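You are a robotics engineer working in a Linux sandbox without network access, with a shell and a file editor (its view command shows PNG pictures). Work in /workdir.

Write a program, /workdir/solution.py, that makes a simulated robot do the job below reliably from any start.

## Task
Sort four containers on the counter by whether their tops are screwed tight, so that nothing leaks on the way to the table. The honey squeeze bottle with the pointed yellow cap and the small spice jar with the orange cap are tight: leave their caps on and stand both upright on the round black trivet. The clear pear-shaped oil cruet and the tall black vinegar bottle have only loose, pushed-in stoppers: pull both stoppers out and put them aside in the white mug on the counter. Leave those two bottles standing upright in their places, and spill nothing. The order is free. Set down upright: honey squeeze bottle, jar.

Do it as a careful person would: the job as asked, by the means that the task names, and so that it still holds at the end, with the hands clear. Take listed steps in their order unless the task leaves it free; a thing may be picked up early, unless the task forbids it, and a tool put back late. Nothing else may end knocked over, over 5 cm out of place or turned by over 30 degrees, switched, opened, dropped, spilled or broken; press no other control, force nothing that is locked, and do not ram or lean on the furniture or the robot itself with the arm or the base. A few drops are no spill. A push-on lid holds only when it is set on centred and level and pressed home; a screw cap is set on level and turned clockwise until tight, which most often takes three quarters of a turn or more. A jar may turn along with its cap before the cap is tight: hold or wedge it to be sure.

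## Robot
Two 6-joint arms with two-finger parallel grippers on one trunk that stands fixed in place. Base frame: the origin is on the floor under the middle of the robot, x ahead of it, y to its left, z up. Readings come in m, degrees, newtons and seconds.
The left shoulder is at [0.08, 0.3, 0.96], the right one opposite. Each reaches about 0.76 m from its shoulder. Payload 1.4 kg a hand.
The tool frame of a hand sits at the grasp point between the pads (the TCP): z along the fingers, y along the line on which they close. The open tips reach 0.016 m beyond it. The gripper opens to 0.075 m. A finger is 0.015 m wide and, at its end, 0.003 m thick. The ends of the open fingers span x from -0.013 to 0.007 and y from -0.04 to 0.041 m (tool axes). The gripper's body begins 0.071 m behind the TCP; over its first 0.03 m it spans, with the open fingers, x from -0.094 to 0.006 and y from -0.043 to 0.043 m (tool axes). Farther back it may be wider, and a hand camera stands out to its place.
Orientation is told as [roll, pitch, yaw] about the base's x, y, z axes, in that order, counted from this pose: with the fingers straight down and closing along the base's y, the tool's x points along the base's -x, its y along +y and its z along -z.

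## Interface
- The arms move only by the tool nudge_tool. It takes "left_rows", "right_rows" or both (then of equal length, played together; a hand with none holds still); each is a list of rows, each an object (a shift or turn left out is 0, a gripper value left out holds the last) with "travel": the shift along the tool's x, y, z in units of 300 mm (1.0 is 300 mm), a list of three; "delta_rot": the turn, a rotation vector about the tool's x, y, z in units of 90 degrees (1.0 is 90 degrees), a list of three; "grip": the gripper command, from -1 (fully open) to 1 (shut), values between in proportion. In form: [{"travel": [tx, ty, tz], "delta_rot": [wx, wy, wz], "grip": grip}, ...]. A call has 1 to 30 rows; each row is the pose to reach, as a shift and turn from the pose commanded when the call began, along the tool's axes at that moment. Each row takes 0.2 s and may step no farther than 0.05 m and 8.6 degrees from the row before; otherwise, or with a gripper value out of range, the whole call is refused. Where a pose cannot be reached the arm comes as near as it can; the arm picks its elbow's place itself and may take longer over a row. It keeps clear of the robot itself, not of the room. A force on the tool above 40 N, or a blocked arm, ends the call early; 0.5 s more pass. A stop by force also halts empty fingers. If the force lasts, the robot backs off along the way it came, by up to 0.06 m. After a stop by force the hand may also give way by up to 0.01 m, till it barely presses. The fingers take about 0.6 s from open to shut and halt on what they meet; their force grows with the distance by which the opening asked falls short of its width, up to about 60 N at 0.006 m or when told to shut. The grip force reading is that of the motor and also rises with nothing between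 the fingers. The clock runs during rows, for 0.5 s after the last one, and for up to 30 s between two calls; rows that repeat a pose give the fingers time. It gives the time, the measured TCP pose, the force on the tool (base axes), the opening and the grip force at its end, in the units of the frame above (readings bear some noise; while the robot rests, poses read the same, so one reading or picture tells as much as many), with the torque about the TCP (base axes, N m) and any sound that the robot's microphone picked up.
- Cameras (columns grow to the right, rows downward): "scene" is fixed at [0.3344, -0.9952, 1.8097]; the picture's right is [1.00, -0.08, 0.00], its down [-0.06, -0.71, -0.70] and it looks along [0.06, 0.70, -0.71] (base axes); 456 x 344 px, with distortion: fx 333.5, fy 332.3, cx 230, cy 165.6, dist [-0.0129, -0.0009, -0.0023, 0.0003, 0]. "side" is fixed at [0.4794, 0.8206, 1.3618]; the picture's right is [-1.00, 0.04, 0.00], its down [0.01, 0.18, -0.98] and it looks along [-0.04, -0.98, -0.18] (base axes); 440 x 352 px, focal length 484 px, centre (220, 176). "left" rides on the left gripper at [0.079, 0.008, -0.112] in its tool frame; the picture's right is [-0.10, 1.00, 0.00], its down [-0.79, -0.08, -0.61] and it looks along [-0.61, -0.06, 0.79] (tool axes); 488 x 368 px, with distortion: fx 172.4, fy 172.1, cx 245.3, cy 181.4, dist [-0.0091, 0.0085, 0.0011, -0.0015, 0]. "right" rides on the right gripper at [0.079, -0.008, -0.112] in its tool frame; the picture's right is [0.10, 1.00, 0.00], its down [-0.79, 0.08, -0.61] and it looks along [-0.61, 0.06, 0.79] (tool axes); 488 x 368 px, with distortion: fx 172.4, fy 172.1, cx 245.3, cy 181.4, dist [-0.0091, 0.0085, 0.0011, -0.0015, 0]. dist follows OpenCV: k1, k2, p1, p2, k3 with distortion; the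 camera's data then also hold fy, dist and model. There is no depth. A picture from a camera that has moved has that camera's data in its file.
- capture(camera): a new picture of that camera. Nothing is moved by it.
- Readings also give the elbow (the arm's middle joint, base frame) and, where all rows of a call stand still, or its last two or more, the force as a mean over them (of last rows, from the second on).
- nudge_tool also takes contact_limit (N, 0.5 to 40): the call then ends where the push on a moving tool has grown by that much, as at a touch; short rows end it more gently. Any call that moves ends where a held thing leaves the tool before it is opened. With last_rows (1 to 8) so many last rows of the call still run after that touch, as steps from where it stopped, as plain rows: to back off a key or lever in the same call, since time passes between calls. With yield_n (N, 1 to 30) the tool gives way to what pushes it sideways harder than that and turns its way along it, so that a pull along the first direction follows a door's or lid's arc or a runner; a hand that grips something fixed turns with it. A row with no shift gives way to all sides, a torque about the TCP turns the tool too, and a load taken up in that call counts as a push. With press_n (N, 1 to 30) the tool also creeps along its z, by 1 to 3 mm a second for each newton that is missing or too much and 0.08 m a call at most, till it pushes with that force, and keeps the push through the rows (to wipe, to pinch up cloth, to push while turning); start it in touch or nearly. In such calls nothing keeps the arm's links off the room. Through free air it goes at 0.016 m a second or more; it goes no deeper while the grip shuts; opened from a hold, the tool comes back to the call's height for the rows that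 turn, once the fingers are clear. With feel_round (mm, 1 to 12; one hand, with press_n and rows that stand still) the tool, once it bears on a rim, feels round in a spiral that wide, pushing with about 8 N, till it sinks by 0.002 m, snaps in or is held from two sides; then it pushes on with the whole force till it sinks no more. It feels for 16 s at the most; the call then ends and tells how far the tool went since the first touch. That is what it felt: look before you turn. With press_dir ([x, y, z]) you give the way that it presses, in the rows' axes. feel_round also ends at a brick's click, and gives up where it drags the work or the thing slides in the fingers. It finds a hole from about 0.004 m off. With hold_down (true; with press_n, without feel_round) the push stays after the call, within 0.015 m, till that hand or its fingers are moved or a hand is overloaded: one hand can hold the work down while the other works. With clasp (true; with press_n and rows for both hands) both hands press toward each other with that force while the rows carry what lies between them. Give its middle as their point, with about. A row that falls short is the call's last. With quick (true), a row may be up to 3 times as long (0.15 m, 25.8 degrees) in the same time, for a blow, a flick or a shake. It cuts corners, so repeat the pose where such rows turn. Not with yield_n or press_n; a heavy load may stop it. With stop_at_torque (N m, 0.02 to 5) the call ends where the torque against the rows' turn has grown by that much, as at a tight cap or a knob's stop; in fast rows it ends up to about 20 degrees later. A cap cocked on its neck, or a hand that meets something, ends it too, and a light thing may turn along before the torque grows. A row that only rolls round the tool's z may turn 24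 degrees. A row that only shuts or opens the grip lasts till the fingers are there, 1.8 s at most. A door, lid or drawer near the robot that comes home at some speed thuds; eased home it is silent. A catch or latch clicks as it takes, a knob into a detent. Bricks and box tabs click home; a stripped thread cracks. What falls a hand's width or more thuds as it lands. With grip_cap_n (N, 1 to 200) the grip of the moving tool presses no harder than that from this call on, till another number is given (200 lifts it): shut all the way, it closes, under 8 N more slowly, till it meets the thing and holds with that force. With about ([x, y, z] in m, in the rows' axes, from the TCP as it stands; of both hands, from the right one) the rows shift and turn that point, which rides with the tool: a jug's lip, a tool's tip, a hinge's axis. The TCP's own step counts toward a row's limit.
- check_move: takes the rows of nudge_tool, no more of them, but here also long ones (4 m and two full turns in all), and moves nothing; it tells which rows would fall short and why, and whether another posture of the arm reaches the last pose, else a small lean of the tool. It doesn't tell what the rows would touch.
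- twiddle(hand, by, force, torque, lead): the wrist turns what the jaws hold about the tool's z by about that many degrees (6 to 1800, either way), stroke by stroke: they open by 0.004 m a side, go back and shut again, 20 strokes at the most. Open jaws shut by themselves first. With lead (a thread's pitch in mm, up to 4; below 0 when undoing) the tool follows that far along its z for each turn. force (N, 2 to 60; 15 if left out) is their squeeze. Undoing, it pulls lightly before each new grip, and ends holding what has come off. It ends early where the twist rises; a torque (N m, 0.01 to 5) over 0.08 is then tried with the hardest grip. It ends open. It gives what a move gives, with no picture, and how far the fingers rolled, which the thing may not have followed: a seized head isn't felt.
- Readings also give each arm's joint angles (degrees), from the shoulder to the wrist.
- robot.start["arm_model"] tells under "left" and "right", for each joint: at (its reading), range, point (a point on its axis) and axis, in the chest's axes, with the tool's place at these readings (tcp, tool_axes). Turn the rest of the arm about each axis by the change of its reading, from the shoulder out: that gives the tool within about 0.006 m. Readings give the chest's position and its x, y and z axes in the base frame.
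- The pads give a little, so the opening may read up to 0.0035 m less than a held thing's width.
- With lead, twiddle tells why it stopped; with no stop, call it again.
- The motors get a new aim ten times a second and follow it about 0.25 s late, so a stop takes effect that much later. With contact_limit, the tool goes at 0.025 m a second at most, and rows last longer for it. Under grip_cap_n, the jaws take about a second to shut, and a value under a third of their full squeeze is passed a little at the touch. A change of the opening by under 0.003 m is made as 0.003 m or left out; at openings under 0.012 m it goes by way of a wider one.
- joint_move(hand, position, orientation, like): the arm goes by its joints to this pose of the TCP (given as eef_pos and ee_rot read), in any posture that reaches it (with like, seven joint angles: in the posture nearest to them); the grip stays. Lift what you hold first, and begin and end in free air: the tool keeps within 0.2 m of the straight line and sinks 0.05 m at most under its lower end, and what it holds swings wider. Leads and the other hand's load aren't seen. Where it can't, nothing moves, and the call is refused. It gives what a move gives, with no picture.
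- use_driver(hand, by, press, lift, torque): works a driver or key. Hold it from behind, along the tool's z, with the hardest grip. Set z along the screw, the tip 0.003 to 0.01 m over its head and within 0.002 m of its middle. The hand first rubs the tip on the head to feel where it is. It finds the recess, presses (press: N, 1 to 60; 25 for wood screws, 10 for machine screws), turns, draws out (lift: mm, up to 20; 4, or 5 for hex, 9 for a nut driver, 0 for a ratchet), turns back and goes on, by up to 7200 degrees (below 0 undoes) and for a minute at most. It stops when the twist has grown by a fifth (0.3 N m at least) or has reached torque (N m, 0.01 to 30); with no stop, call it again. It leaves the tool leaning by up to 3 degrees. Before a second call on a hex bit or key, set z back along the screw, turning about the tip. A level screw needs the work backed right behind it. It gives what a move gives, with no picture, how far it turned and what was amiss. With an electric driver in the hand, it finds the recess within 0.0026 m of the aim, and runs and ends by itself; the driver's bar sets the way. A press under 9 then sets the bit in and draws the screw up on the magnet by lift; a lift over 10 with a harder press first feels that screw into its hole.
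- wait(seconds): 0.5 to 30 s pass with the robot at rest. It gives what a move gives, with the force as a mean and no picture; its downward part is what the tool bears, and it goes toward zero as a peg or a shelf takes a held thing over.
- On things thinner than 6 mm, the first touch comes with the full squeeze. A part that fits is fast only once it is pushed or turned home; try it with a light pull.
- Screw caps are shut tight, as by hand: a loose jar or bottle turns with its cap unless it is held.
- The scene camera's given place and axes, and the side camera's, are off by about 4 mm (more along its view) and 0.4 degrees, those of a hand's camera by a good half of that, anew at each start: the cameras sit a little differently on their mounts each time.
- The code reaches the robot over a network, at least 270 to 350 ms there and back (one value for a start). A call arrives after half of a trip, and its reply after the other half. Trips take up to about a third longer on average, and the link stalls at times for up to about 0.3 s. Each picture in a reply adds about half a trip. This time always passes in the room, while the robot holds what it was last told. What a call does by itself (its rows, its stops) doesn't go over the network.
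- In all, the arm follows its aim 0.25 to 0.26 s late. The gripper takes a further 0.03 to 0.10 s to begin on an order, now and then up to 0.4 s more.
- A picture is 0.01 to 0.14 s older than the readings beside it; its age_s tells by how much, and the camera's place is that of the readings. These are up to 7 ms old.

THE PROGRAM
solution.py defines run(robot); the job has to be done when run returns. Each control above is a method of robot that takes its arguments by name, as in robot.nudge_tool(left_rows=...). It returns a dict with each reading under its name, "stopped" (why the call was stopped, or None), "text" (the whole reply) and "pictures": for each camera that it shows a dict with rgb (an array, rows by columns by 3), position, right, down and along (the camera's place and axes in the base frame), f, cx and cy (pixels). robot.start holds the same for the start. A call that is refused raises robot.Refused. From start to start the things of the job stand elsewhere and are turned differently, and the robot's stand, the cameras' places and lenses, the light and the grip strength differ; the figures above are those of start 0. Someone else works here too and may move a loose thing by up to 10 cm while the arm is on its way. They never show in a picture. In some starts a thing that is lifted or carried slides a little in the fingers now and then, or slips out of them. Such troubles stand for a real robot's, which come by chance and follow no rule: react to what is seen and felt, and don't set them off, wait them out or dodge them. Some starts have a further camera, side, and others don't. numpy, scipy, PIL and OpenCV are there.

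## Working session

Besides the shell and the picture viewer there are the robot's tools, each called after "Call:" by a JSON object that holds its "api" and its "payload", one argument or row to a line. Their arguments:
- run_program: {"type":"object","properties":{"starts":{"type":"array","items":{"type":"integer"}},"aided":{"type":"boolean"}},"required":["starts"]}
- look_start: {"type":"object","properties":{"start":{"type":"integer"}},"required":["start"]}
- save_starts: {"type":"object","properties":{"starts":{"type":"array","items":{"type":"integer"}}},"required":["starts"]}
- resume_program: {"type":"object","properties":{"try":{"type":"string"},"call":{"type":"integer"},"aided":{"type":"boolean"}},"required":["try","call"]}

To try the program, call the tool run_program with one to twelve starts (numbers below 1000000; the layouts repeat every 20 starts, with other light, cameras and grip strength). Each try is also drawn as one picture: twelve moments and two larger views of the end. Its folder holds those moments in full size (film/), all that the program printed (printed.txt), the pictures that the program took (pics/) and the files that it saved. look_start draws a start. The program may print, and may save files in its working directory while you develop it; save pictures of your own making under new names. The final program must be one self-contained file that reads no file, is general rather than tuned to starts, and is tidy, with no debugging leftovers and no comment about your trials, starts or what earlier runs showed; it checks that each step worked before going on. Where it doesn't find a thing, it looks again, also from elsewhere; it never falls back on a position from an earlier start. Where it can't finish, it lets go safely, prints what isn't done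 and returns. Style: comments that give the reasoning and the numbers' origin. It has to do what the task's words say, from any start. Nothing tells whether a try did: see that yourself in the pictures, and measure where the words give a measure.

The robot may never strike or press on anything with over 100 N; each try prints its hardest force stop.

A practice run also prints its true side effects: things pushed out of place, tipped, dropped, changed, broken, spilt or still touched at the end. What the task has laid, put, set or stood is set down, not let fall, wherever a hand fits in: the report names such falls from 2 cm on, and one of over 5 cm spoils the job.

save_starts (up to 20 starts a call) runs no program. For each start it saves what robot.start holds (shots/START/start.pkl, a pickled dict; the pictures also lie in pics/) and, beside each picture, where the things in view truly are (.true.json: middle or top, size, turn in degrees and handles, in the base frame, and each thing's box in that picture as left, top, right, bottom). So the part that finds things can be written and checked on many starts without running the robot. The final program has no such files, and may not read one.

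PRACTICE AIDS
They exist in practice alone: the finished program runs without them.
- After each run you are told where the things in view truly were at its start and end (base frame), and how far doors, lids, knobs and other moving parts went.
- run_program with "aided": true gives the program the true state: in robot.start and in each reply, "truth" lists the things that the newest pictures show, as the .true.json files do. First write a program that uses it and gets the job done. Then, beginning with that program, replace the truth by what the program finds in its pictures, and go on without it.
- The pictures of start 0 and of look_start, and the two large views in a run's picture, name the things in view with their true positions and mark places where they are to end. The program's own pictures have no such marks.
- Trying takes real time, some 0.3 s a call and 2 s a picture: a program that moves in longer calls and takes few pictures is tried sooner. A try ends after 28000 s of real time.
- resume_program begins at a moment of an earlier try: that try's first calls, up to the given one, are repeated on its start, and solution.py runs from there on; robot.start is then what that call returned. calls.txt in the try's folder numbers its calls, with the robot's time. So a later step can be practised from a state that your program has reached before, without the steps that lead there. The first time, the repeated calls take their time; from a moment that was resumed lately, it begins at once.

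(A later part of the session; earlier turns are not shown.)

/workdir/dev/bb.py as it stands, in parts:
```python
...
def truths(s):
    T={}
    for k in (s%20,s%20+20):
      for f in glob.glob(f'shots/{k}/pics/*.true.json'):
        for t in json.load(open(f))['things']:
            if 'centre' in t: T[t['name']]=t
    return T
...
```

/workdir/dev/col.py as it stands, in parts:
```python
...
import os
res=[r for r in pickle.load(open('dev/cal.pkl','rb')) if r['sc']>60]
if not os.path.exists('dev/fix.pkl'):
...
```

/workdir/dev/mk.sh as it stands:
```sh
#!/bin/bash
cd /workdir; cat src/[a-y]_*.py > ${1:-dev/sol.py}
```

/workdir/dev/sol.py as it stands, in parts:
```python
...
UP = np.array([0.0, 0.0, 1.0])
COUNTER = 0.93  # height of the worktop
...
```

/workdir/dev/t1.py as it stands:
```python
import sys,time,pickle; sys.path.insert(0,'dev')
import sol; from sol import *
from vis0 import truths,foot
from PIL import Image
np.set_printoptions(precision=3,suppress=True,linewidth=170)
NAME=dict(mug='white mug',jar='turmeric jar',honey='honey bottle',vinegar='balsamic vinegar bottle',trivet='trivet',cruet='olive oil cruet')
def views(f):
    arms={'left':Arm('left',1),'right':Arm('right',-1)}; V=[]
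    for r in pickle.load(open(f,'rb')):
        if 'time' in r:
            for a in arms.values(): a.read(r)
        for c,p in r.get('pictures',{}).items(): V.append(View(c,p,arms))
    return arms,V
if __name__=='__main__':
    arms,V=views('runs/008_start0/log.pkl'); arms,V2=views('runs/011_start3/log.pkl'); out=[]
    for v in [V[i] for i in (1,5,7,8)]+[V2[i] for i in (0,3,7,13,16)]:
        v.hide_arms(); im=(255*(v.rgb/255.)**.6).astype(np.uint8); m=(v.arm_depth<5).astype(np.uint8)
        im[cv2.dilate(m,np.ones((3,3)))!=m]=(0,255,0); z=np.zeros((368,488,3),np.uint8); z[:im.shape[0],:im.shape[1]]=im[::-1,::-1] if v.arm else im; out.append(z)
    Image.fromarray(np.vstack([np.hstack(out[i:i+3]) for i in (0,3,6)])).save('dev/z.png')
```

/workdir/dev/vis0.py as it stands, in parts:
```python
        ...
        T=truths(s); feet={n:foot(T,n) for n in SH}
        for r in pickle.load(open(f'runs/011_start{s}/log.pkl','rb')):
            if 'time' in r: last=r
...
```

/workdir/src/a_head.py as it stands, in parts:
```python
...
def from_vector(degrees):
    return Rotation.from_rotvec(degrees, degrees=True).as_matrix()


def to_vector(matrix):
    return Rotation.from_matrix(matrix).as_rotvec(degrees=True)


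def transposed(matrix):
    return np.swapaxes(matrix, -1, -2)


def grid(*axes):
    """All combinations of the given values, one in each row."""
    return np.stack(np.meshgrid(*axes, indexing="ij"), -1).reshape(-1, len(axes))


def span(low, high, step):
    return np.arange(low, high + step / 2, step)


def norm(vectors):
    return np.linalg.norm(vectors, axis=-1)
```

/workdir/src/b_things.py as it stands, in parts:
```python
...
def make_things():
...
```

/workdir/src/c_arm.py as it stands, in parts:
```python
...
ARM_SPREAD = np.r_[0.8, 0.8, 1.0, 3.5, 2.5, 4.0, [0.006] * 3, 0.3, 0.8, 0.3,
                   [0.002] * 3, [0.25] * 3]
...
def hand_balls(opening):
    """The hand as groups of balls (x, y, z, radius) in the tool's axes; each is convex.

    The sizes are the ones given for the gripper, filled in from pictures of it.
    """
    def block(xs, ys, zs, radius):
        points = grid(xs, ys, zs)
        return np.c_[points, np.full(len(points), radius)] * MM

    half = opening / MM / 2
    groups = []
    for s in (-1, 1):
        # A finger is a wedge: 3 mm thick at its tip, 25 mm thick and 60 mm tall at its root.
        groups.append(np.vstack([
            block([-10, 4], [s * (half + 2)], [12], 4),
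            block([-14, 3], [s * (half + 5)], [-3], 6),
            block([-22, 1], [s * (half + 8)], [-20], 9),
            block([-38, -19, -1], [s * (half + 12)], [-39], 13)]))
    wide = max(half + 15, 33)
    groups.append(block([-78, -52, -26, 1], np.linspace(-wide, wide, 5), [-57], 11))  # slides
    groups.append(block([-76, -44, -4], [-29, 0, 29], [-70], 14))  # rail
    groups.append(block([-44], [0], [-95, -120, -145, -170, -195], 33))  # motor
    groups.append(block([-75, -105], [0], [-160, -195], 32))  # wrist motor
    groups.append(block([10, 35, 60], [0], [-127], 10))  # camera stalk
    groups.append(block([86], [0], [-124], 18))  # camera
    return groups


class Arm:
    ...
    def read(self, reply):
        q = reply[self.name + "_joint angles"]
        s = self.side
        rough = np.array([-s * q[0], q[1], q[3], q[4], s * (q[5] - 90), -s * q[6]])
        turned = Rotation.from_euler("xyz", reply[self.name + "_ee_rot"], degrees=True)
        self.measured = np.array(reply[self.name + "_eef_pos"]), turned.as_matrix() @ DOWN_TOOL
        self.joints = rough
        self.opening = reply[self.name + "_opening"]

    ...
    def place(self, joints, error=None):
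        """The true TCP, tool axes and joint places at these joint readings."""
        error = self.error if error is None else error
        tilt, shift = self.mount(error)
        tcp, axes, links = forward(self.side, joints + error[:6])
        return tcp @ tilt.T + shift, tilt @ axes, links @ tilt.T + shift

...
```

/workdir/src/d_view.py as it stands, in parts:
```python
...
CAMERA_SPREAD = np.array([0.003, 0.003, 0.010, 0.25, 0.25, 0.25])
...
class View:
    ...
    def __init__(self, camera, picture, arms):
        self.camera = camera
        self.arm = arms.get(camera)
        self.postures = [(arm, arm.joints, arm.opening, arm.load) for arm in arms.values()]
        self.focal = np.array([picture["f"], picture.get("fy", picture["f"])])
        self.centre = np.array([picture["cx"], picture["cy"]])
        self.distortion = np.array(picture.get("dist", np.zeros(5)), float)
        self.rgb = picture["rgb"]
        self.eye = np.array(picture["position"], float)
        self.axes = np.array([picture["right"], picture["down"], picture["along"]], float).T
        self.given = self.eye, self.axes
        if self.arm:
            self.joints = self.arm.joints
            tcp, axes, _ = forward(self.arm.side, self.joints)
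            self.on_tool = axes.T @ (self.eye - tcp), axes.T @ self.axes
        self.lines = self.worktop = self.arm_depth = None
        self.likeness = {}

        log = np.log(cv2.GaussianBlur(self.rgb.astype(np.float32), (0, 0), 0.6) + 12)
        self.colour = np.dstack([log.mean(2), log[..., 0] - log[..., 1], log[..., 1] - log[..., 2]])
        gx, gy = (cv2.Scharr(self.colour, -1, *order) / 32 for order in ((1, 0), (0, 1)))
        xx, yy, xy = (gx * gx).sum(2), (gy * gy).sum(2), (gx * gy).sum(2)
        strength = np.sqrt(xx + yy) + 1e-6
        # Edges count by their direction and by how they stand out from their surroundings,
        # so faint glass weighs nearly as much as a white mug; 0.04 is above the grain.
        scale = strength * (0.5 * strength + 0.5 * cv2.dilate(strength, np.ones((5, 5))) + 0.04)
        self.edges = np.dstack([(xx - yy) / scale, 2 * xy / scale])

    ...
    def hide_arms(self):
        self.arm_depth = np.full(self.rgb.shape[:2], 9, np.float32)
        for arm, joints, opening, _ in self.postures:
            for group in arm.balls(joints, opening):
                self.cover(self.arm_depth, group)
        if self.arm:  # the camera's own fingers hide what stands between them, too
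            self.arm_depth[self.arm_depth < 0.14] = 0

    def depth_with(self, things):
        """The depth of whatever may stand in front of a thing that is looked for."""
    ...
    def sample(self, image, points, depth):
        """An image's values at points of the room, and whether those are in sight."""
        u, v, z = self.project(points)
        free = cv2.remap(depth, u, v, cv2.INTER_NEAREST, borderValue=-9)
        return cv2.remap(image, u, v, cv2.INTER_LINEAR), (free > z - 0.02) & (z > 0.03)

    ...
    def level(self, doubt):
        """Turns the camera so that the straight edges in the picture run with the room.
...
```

View /workdir/dev/z.png

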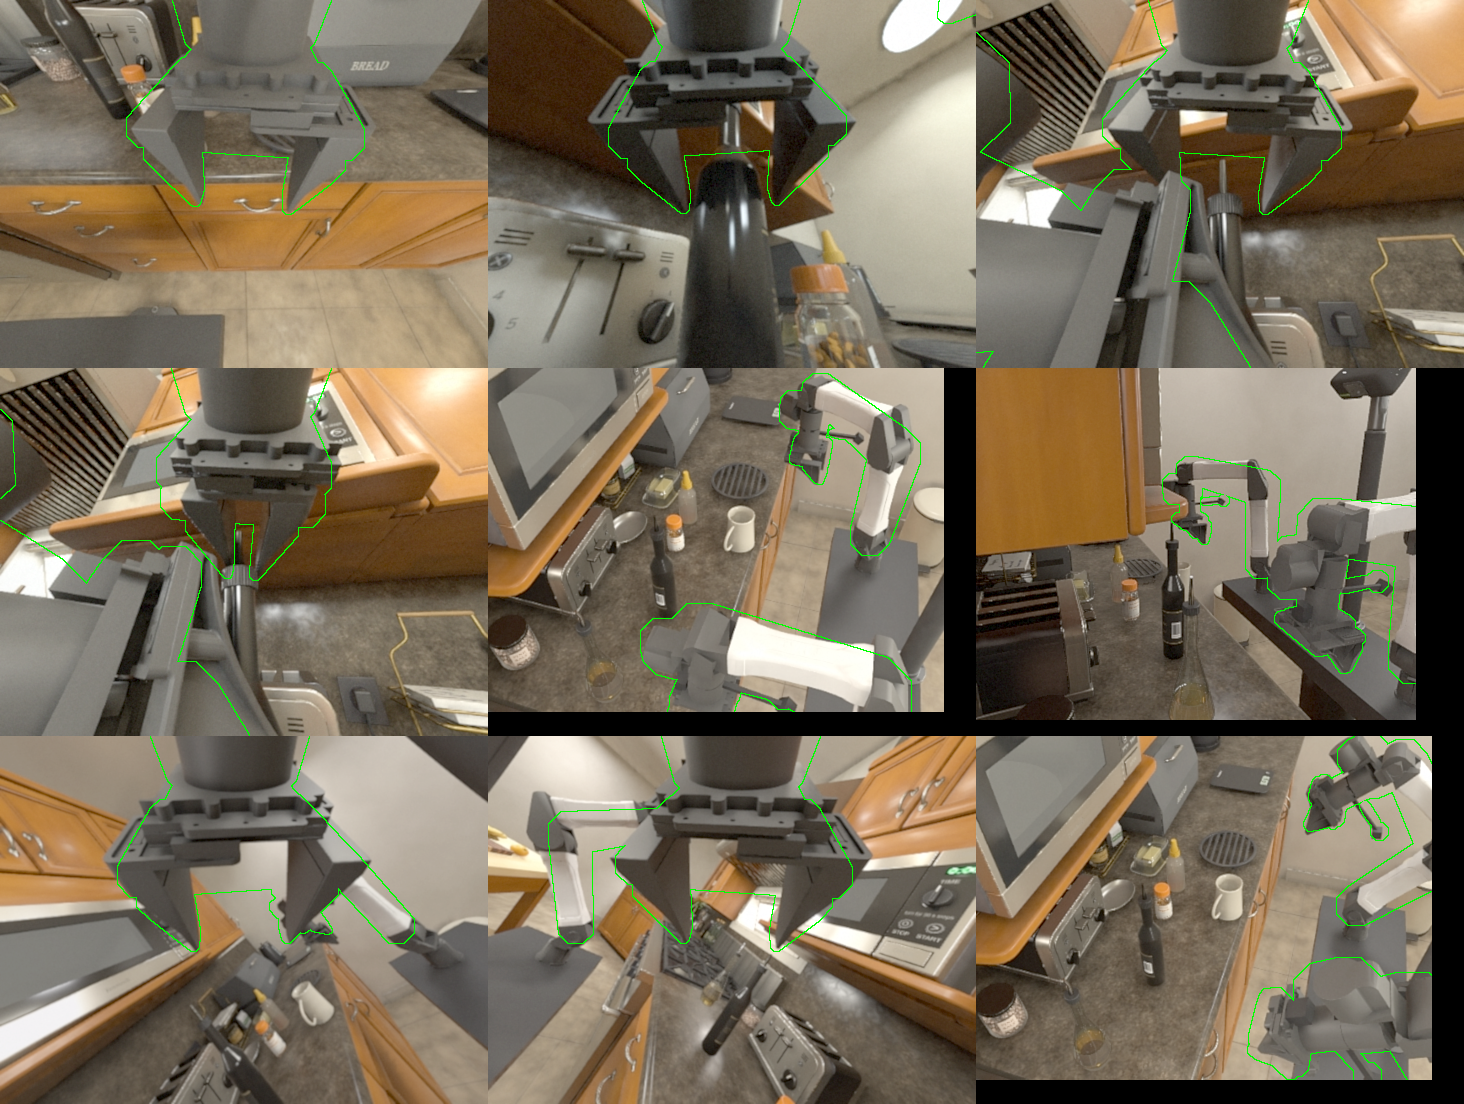

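```bash
cd /workdir; python - <<'E'
import re
s=open('src/c_arm.py').read()
s=s.replace("""            block([-38, -19, -1], [s * (half + 12)], [-39], 13)]))
    wide = max(half + 15, 33)
    groups.append(block([-78, -52, -26, 1], np.linspace(-wide, wide, 5), [-57], 11))  # slides
    groups.append(block([-76, -44, -4], [-29, 0, 29], [-70], 14))  # rail
    groups.append(block([-44], [0], [-95, -120, -145, -170, -195], 33))  # motor
""","""            block([-38, -20, -3], [s * (half + 12)], [-40, -60], 13)]))
    wide = max(half + 15, 33)
    groups.append(block([-84, -57, -30, -3], np.linspace(-wide, wide, 5), [-72], 10))  # slides
    groups.append(block([-80, -44, -8], [-29, 0, 29], [-86], 14))  # rail
    groups.append(block([-44], [0], [-110, -138, -166, -195], 33))  # motor
""")
s=s.replace("""        rough = np.array([-s * q[0], q[1], q[3], q[4], s * (q[5] - 90), -s * q[6]])
""","""        self.joints = np.array([-s * q[0], q[1], q[3], q[4], s * (q[5] - 90), -s * q[6]])
""").replace("        self.joints = rough\n","")
open('src/c_arm.py','w').write(s)
E
cat > src/e_room.py <<'E'
# -------------------------------------------------------------------------- the room

SHOWS = 0.22  # a thing matches with 0.3 to 0.7 where it stands, and with under 0.2 elsewhere


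@dataclass
class Sighting:
    """Where a point on a thing's axis lay in a camera's axes."""
    view: View
    thing: Thing
    stand: int
    height: float
    place: np.ndarray
    weights: np.ndarray  # takes an error of that place to standard deviations


class Room:
    """What is known about the things, the worktop and the cameras."""

    def __init__(self, arms):
        self.arms = arms
        self.things = make_things()
        self.camera_errors = {}  # of the fixed cameras
        self.worktop = {}  # its colour in each camera
        self.levelled = {}  # the views whose straight edges gave their turn
        self.sightings = {}
        self.places = {}  # (thing, stand) -> x, y
        self.edge = None  # x of the worktop's front edge

    def standing(self, but=()):
        return [t for t in self.things.values() if t.foot is not None and t not in but]

    def camera_poses(self, views, error=None):
        """Places and axes of one camera in these views, given its error."""
        arm = views[0].arm
        if arm is None:
            error = self.camera_errors[views[0].camera] if error is None else error
            eye, axes = views[0].given
            return (np.tile(eye + axes @ error[:3], (len(views), 1)),
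                    np.tile(from_vector(error[3:]) @ axes, (len(views), 1, 1)))
        error = arm.error if error is None else error
        tcp, axes, _ = arm.place(np.array([view.joints for view in views]), error)
        shifts = np.array([view.on_tool[0] for view in views]) + error[12:15]
        turns = from_vector(error[15:]) @ np.array([view.on_tool[1] for view in views])
        return tcp + np.einsum("nij,nj->ni", axes, shifts), axes @ turns

    def aim(self, view):
        """Gives a view the pose that the calibration holds for its camera."""
        view.eye, view.axes = (x[0] for x in self.camera_poses([view]))
        view.hide_arms()

    def add(self, view):
        if view.arm is None:
            self.camera_errors.setdefault(view.camera, np.zeros(6))
        known = view.arm is None or sum(v.arm is view.arm for v in self.levelled.values()) > 1
        self.aim(view)
        view.level(0.7 if known else 4.0)
        if view.lines:
            self.levelled[view.key] = view
        # The middle of the worktop is bare for the most part, so the median is its colour.
        middle = grid(span(0.52, 0.70, 0.01), span(-0.55, 0.3, 0.01), [COUNTER])
        colours, seen = view.sample(view.colour, middle[None], view.arm_depth)
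        if seen.mean() > 0.25 and view.eye[2] > COUNTER + 0.18:
            self.worktop[view.camera] = np.median(colours[seen], 0)
        view.worktop = self.worktop.get(view.camera)

    def calibrate(self):
        """Fits the errors of arms and cameras, and the things' places, to all that was seen."""
        cameras = {name: (arm.error, ARM_SPREAD) for name, arm in self.arms.items()}
        cameras.update({name: (e, CAMERA_SPREAD) for name, e in self.camera_errors.items()})
        stands = list({(s.thing, s.stand): None for s in self.sightings.values()})
        spread = np.concatenate([s for _, s in cameras.values()] + [[0.01] * 2 * len(stands)])
        guess = np.concatenate([e for e, _ in cameras.values()] + [self.places[s] for s in stands])
        cuts = np.cumsum([len(e) for e, _ in cameras.values()])

        # An arm's play and its sag differ from pose to pose by about 0.25 degrees.
        turns, sights = [], []
        for i, name in enumerate(cameras):
            views = [v for v in self.levelled.values() if v.camera == name]
            if views:
                play = np.eye(3) * (0.25 if name in self.arms else 0.05) ** 2
                turns.append((i, views, np.array([v.lines[0] for v in views]),
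                              np.array([whitening(v.lines[1] + play) for v in views])))
            seen = [s for s in self.sightings.values() if s.view.camera == name]
            if seen:
                sights.append((i, [s.view for s in seen],
                               [stands.index((s.thing, s.stand)) for s in seen],
                               *(np.array([getattr(s, item) for s in seen])
                                 for item in ("height", "place", "weights"))))

        def softened(weights, misfit):  # one false match must not drag the others along
            misfit = np.einsum("nij,nj->ni", weights, misfit)
            return (misfit / (1 + (misfit ** 2).sum(1, keepdims=True) / 6) ** 0.4).ravel()

        def misfits(scaled):
            *errors, places = np.split(scaled * spread, cuts)
            out = [scaled[:cuts[-1]], (scaled - guess / spread)[cuts[-1]:] / 10]
            for i, views, axes, weights in turns:
                fitted = self.camera_poses(views, errors[i])[1]
                out.append(softened(weights, to_vector(axes @ transposed(fitted))))
            for i, views, which, heights, seen_at, weights in sights:
                eyes, axes = self.camera_poses(views, errors[i])
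                rays = np.c_[places.reshape(-1, 2)[which], heights] - eyes
                out.append(softened(weights, np.einsum("nji,nj->ni", axes, rays) - seen_at))
            return np.concatenate(out)

        fit = least_squares(misfits, guess / spread, ftol=1e-3, max_nfev=15)
        *errors, places = np.split(fit.x * spread, cuts)
        for (error, _), fitted in zip(cameras.values(), errors):
            error[:] = fitted
        self.places.update(zip(stands, places.reshape(-1, 2)))
        for thing in self.standing():
            thing.foot = np.r_[self.places[thing, thing.stand], thing.foot[2]]

    def put(self, thing, foot):
        """Notes a new place of a thing; earlier sightings don't tell about this one."""
        thing.foot = np.array(foot, float)
        thing.stand += 1
        self.places[thing, thing.stand] = thing.foot[:2]

    def support(self, thing, xy):
        """The height at which this thing would stand at these places."""
        trivet = self.things["trivet"]
        if thing is trivet or trivet.foot is None:
            return np.full(xy.shape[:-1], COUNTER)
        return COUNTER + trivet.height * (norm(xy - trivet.foot[:2]) < trivet.radius)

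    def measure(self, view, thing, foot, doubt, parts=None):
        """Fits a thing to one picture near a foot that may be off by doubt.

        Returns its foot, the covariance of that, the height of the middle of what is in
        sight, and how well it matches; or None if too little of it is in sight.
        """
        parts = parts or thing.parts
        depth = view.depth_with(self.standing(but=[thing]))
        heights = np.linspace(parts[0].profile[0, 1], parts[-1].profile[-1, 1], 12)
        seen = view.sample(view.edges, (foot + np.outer(heights, UP))[None], depth)[1][0]
        if seen.sum() < 3:
            return None
        height = heights[seen].mean()
        ray = foot + height * UP - view.eye
        reach = norm(ray)
        across = np.cross(ray, UP) / norm(ray[:2])
        pixel = reach / view.focal[0]
        # One step is a pixel across the line of sight, or 2 % of the distance along it.
        steps = np.array([pixel * across, pixel * np.cross(across, ray) / reach, 0.02 * ray])
        limits = np.ceil(np.clip(doubt / norm(steps), 2, 20))
        trials = grid(*(span(-n, n, step) for n, step in zip(limits, (1, 1, limits[2] / 2))))
        score, _ = view.match(parts, foot + trials @ steps, depth)
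        best = trials[np.argmax(score - 0.02 * ((trials / limits) ** 2).sum(1))]
        around = grid(span(-2.5, 2.5, 0.5), span(-2.5, 2.5, 0.5), span(-5, 5, 1))
        score, seen = view.match(parts, foot + (best + around) @ steps, depth)
        in_sight = seen[score.argmax()]
        if in_sight < 0.25:
            return None
        # The sharper the peak of the match, the surer the place. What an even spread over
        # the trials would give tells nothing, and is taken off.
        weight = np.exp((score - score.max()) / 0.012)
        sharp = np.cov(around.T, aweights=weight, ddof=0) + np.diag([0.1, 0.1, 0.5])
        values, vectors = np.linalg.eigh(np.linalg.inv(sharp) - np.linalg.inv(np.cov(around.T)))
        covariance = steps.T @ (vectors / np.maximum(values, 0.002)) @ vectors.T @ steps
        found = foot + (best + np.average(around, 0, weight)) @ steps
        return found, covariance, height, score.max() / in_sight

    def sight(self, views, things, doubt):
        """Measures the things in the views and calibrates anew with that."""
        for view in views:
            for thing in things:
                result = self.measure(view, thing, thing.foot, doubt)
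                if result and result[3] > SHOWS:
                    foot, covariance, height, _ = result
                    ray = foot + height * UP - view.eye
                    play = np.hypot(0.001, norm(ray) * (0.004 if view.arm else 0.001))
                    covariance = view.axes.T @ covariance @ view.axes + np.eye(3) * play ** 2
                    self.sightings[view.key, thing, thing.stand] = Sighting(
                        view, thing, thing.stand, thing.foot[2] + height, ray @ view.axes,
                        whitening(covariance))
        self.calibrate()
        for view in views:
            self.aim(view)

    def search(self, thing, views, xs, ys, slack):
        """How well the views together show a thing on a grid of places.

        Slack is the number of cells by which the views may disagree. Returns the feet,
        the mean match at each, and in how many views' worth it is in sight there.
        """
        places = grid(xs, ys)
        feet = np.c_[places, self.support(thing, places)]
        others = self.standing(but=[thing])
        total, sight = np.zeros((2, len(feet)))
        for view in views:
            depth = view.depth_with(others)
            score, seen = np.hstack([view.match(thing.parts, some, depth)
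                                     for some in np.array_split(feet, len(feet) // 2000 + 1)])
            total += maximum_filter(score.reshape(len(xs), -1), 2 * slack + 1).ravel()
            sight += seen
        match = total / (sight + 0.5)
        for other in others:
            if min(other.height, thing.height) > 0.03:
                match[norm(places - other.foot[:2]) < other.radius + thing.radius - 0.01] = 0
        return feet, match, sight


def whitening(covariance):
    return np.linalg.cholesky(np.linalg.inv(covariance)).T


E
python - <<'E'
s=open('/workdir/src/d_view.py').read()
s=s.replace("""        if self.arm:
            self.joints = self.arm.joints
""","""        self.key = camera  # views with the same key show the room from the same place
        if self.arm:
            self.joints = self.arm.joints
            self.key = camera, tuple((self.joints / 6).round())
""")
open('/workdir/src/d_view.py','w').write(s)
E
dev/mk.sh; cat > dev/t2.py <<'E'
from t1 import *
def survey(f,pick,s,maps=None):
    arms,V=views(f); V=[V[i] for i in pick]; room=Room(arms); T=truths(s); t0=time.time()
    for v in V: room.add(v)
    room.calibrate()
    for v in V: room.aim(v); v.worktop=room.worktop.get(v.camera)
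    use=V[2:]
    xs,ys=span(0.36,0.86,0.004),span(-0.75,0.55,0.004); line=''
    for i,(k,th) in enumerate(room.things.items()):
        feet,m,sg=room.search(th,use,xs,ys,2 if i<3 else 1); b=m.argmax(); far=norm(feet-feet[b])>0.06
        room.put(th,feet[b]); line+=f' {k} {m[b]:.2f}/{m[far].max():.2f} e{norm(feet[b]-foot(T,NAME[k]))*1000:.0f}'
        if maps is not None: maps.append(m.reshape(len(xs),-1))
        if i==2: room.sight(use,room.standing(),0.018)
    room.sight(V,room.standing(),0.008)
    print(s,line,round(time.time()-t0,1),'s')
    print('    err',*[np.round((th.foot-foot(T,NAME[k]))[:2]*1000,1) for k,th in room.things.items()],len(room.sightings))
    return room,V
if __name__=='__main__':
    res=pickle.load(open('dev/cal.pkl','rb'))
    for s in (3,11,13,17,2,5):
        room,V=survey(f'runs/011_start{s}/log.pkl',[1,2,4,5,10,11,16,17],s)
        arms,W=views(f'runs/011_start{s}/log.pkl')
        for i,r in zip([1,2]+list(range(4,18)),[r for r in res if r['s']==s]):
            v=W[i]
            if i in (6,7,12,13):
                v.arm=room.arms[v.camera]; e,a=room.camera_poses([v]); print('      ',v.camera,np.round((e[0]-r['c']-r['d'])*1000,1),np.round(to_vector(a[0]@r['R'].T),1),end='')
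        print()
E
cd /workdir; PYTHONPATH=dev python dev/t2.py
```

```text
Traceback (most recent call last):
  File "/workdir/dev/t2.py", line 1, in <module>
    from t1 import *
  File "/workdir/dev/t1.py", line 2, in <module>
    import sol; from sol import *
    ^^^^^^^^^^
  File "/workdir/dev/sol.py", line 13, in <module>
    import cv2
ModuleNotFoundError: No module named 'cv2'
```

```bash
cd /workdir; python dev/t2.py
```

```text
3  mug 0.48/0.19 e6 jar 0.47/0.22 e1 honey 0.39/0.15 e1 vinegar 0.45/0.14 e5 trivet 0.35/0.28 e6 cruet 0.30/0.14 e3 11.8 s
    err [-1.9 -3.3] [ 0.3 -3.2] [ 0.5 -3.6] [ 0.3 -0.7] [-0.3  2.1] [ 0.3 -0. ] 40
       left [-9.4  0.6 -4.1] [-0.7 -0.9  0.2]       left [-0.5  0.7 -1.2] [0.4 0.2 0. ]       right [-2.4 -4.9  0.3] [1.1 0.  0.2]       right [ 3.8  0.3 -4.2] [ 0.3 -0.   0.1]
11  mug 0.52/0.20 e3 jar 0.32/0.21 e7 honey 0.32/0.14 e6 vinegar 0.30/0.10 e4 trivet 0.34/0.25 e10 cruet 0.20/0.12 e3 11.9 s
    err [-1.  -0.1] [ 2.5 -1.9] [ 1.9 -0.6] [1.5 1.5] [-2.   0.6] [0.9 2.4] 37
       left [-3.9 -0.6 -1.4] [-2.  -0.5 -0.2]       left [-0.7  0.6 -0.6] [0.5 0.4 0.1]       right [-1.1 -1.1  2.7] [ 0.7 -0.3 -0.1]       right [ 1.4  5.5 -1.5] [ 0.2 -0.1  0. ]
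13  mug 0.37/0.16 e9 jar 0.36/0.14 e4 honey 0.33/0.12 e9 vinegar 0.32/0.13 e4 trivet 0.36/0.19 e7 cruet 0.24/0.15 e5 11.8 s
    err [0.2 2.3] [2.2 3.5] [1.1 1.4] [2.  2.1] [0.2 0.1] [1. 4.] 36
       left [-3.8  1.1  0.6] [-0.6 -0.2 -0.1]       left [-3.3  2.5 -1.7] [ 0.2  0.4 -0.2]       right [-0.5 -0.4  4.4] [ 1.2 -0.   0.1]       right [-3.4 -0.8  0.9] [ 0.8 -0.5 -0.3]
17  mug 0.55/0.18 e6 jar 0.41/0.15 e7 honey 0.42/0.16 e12 vinegar 0.35/0.12 e2 trivet 0.38/0.30 e2 cruet 0.30/0.12 e4 11.4 s
    err [ 2.8 -0.1] [4.9 1.2] [4.2 1. ] [2.7 2.2] [ 0.4 -1.8] [2.5 1.1] 36
       left [ 1.3  0.9 -1.7] [-0.5 -0.7  0.2]       left [-1.4  0.2  1. ] [-0.3 -0.   0.1]       right [-2.7 -1.6  0.2] [ 0.6 -0.2  0.1]       right [-1.5 -1.3 -0.1] [ 0.5 -0.1 -0. ]
2  mug 0.58/0.18 e3 jar 0.46/0.15 e8 honey 0.43/0.15 e8 vinegar 0.39/0.14 e5 trivet 0.36/0.31 e1 cruet 0.29/0.13 e8 11.9 s
    err [1.6 1.8] [3.8 3.3] [4.7 2.6] [3.  2.7] [ 2.1 -1.2] [2.8 4.2] 37
       left [-2.9  2.2 -0.5] [-1.   0.3  0.1]       left [ 3.5  6.6 -3. ] [-0.2 -0.2  0.3]       right [-1.2 -4.4  2.5] [ 0.9 -0.1  0.4]       right [-2.7 -2.7 -0.2] [0.2 0.2 0.4]
5  mug 0.59/0.16 e2 jar 0.43/0.16 e2 honey 0.43/0.16 e2 vinegar 0.44/0.14 e4 trivet 0.38/0.21 e6 cruet 0.27/0.15 e0 12.5 s
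    err [-1.3  2.3] [1.1 3.4] [1.8 2. ] [0.1 4. ] [-3.1 -1.2] [1.7 4.3] 40
       left [-3.9  4.2  2.1] [-0.5 -0.2  0.1]       left [-1.7  7.1  0.2] [-0.  -0.1  0.2]       right [-0.2 -1.2  0.8] [ 0.  -0.4  0.6]       right [-6.   0.7  2.6] [-0.  -0.1 -0.1]
```

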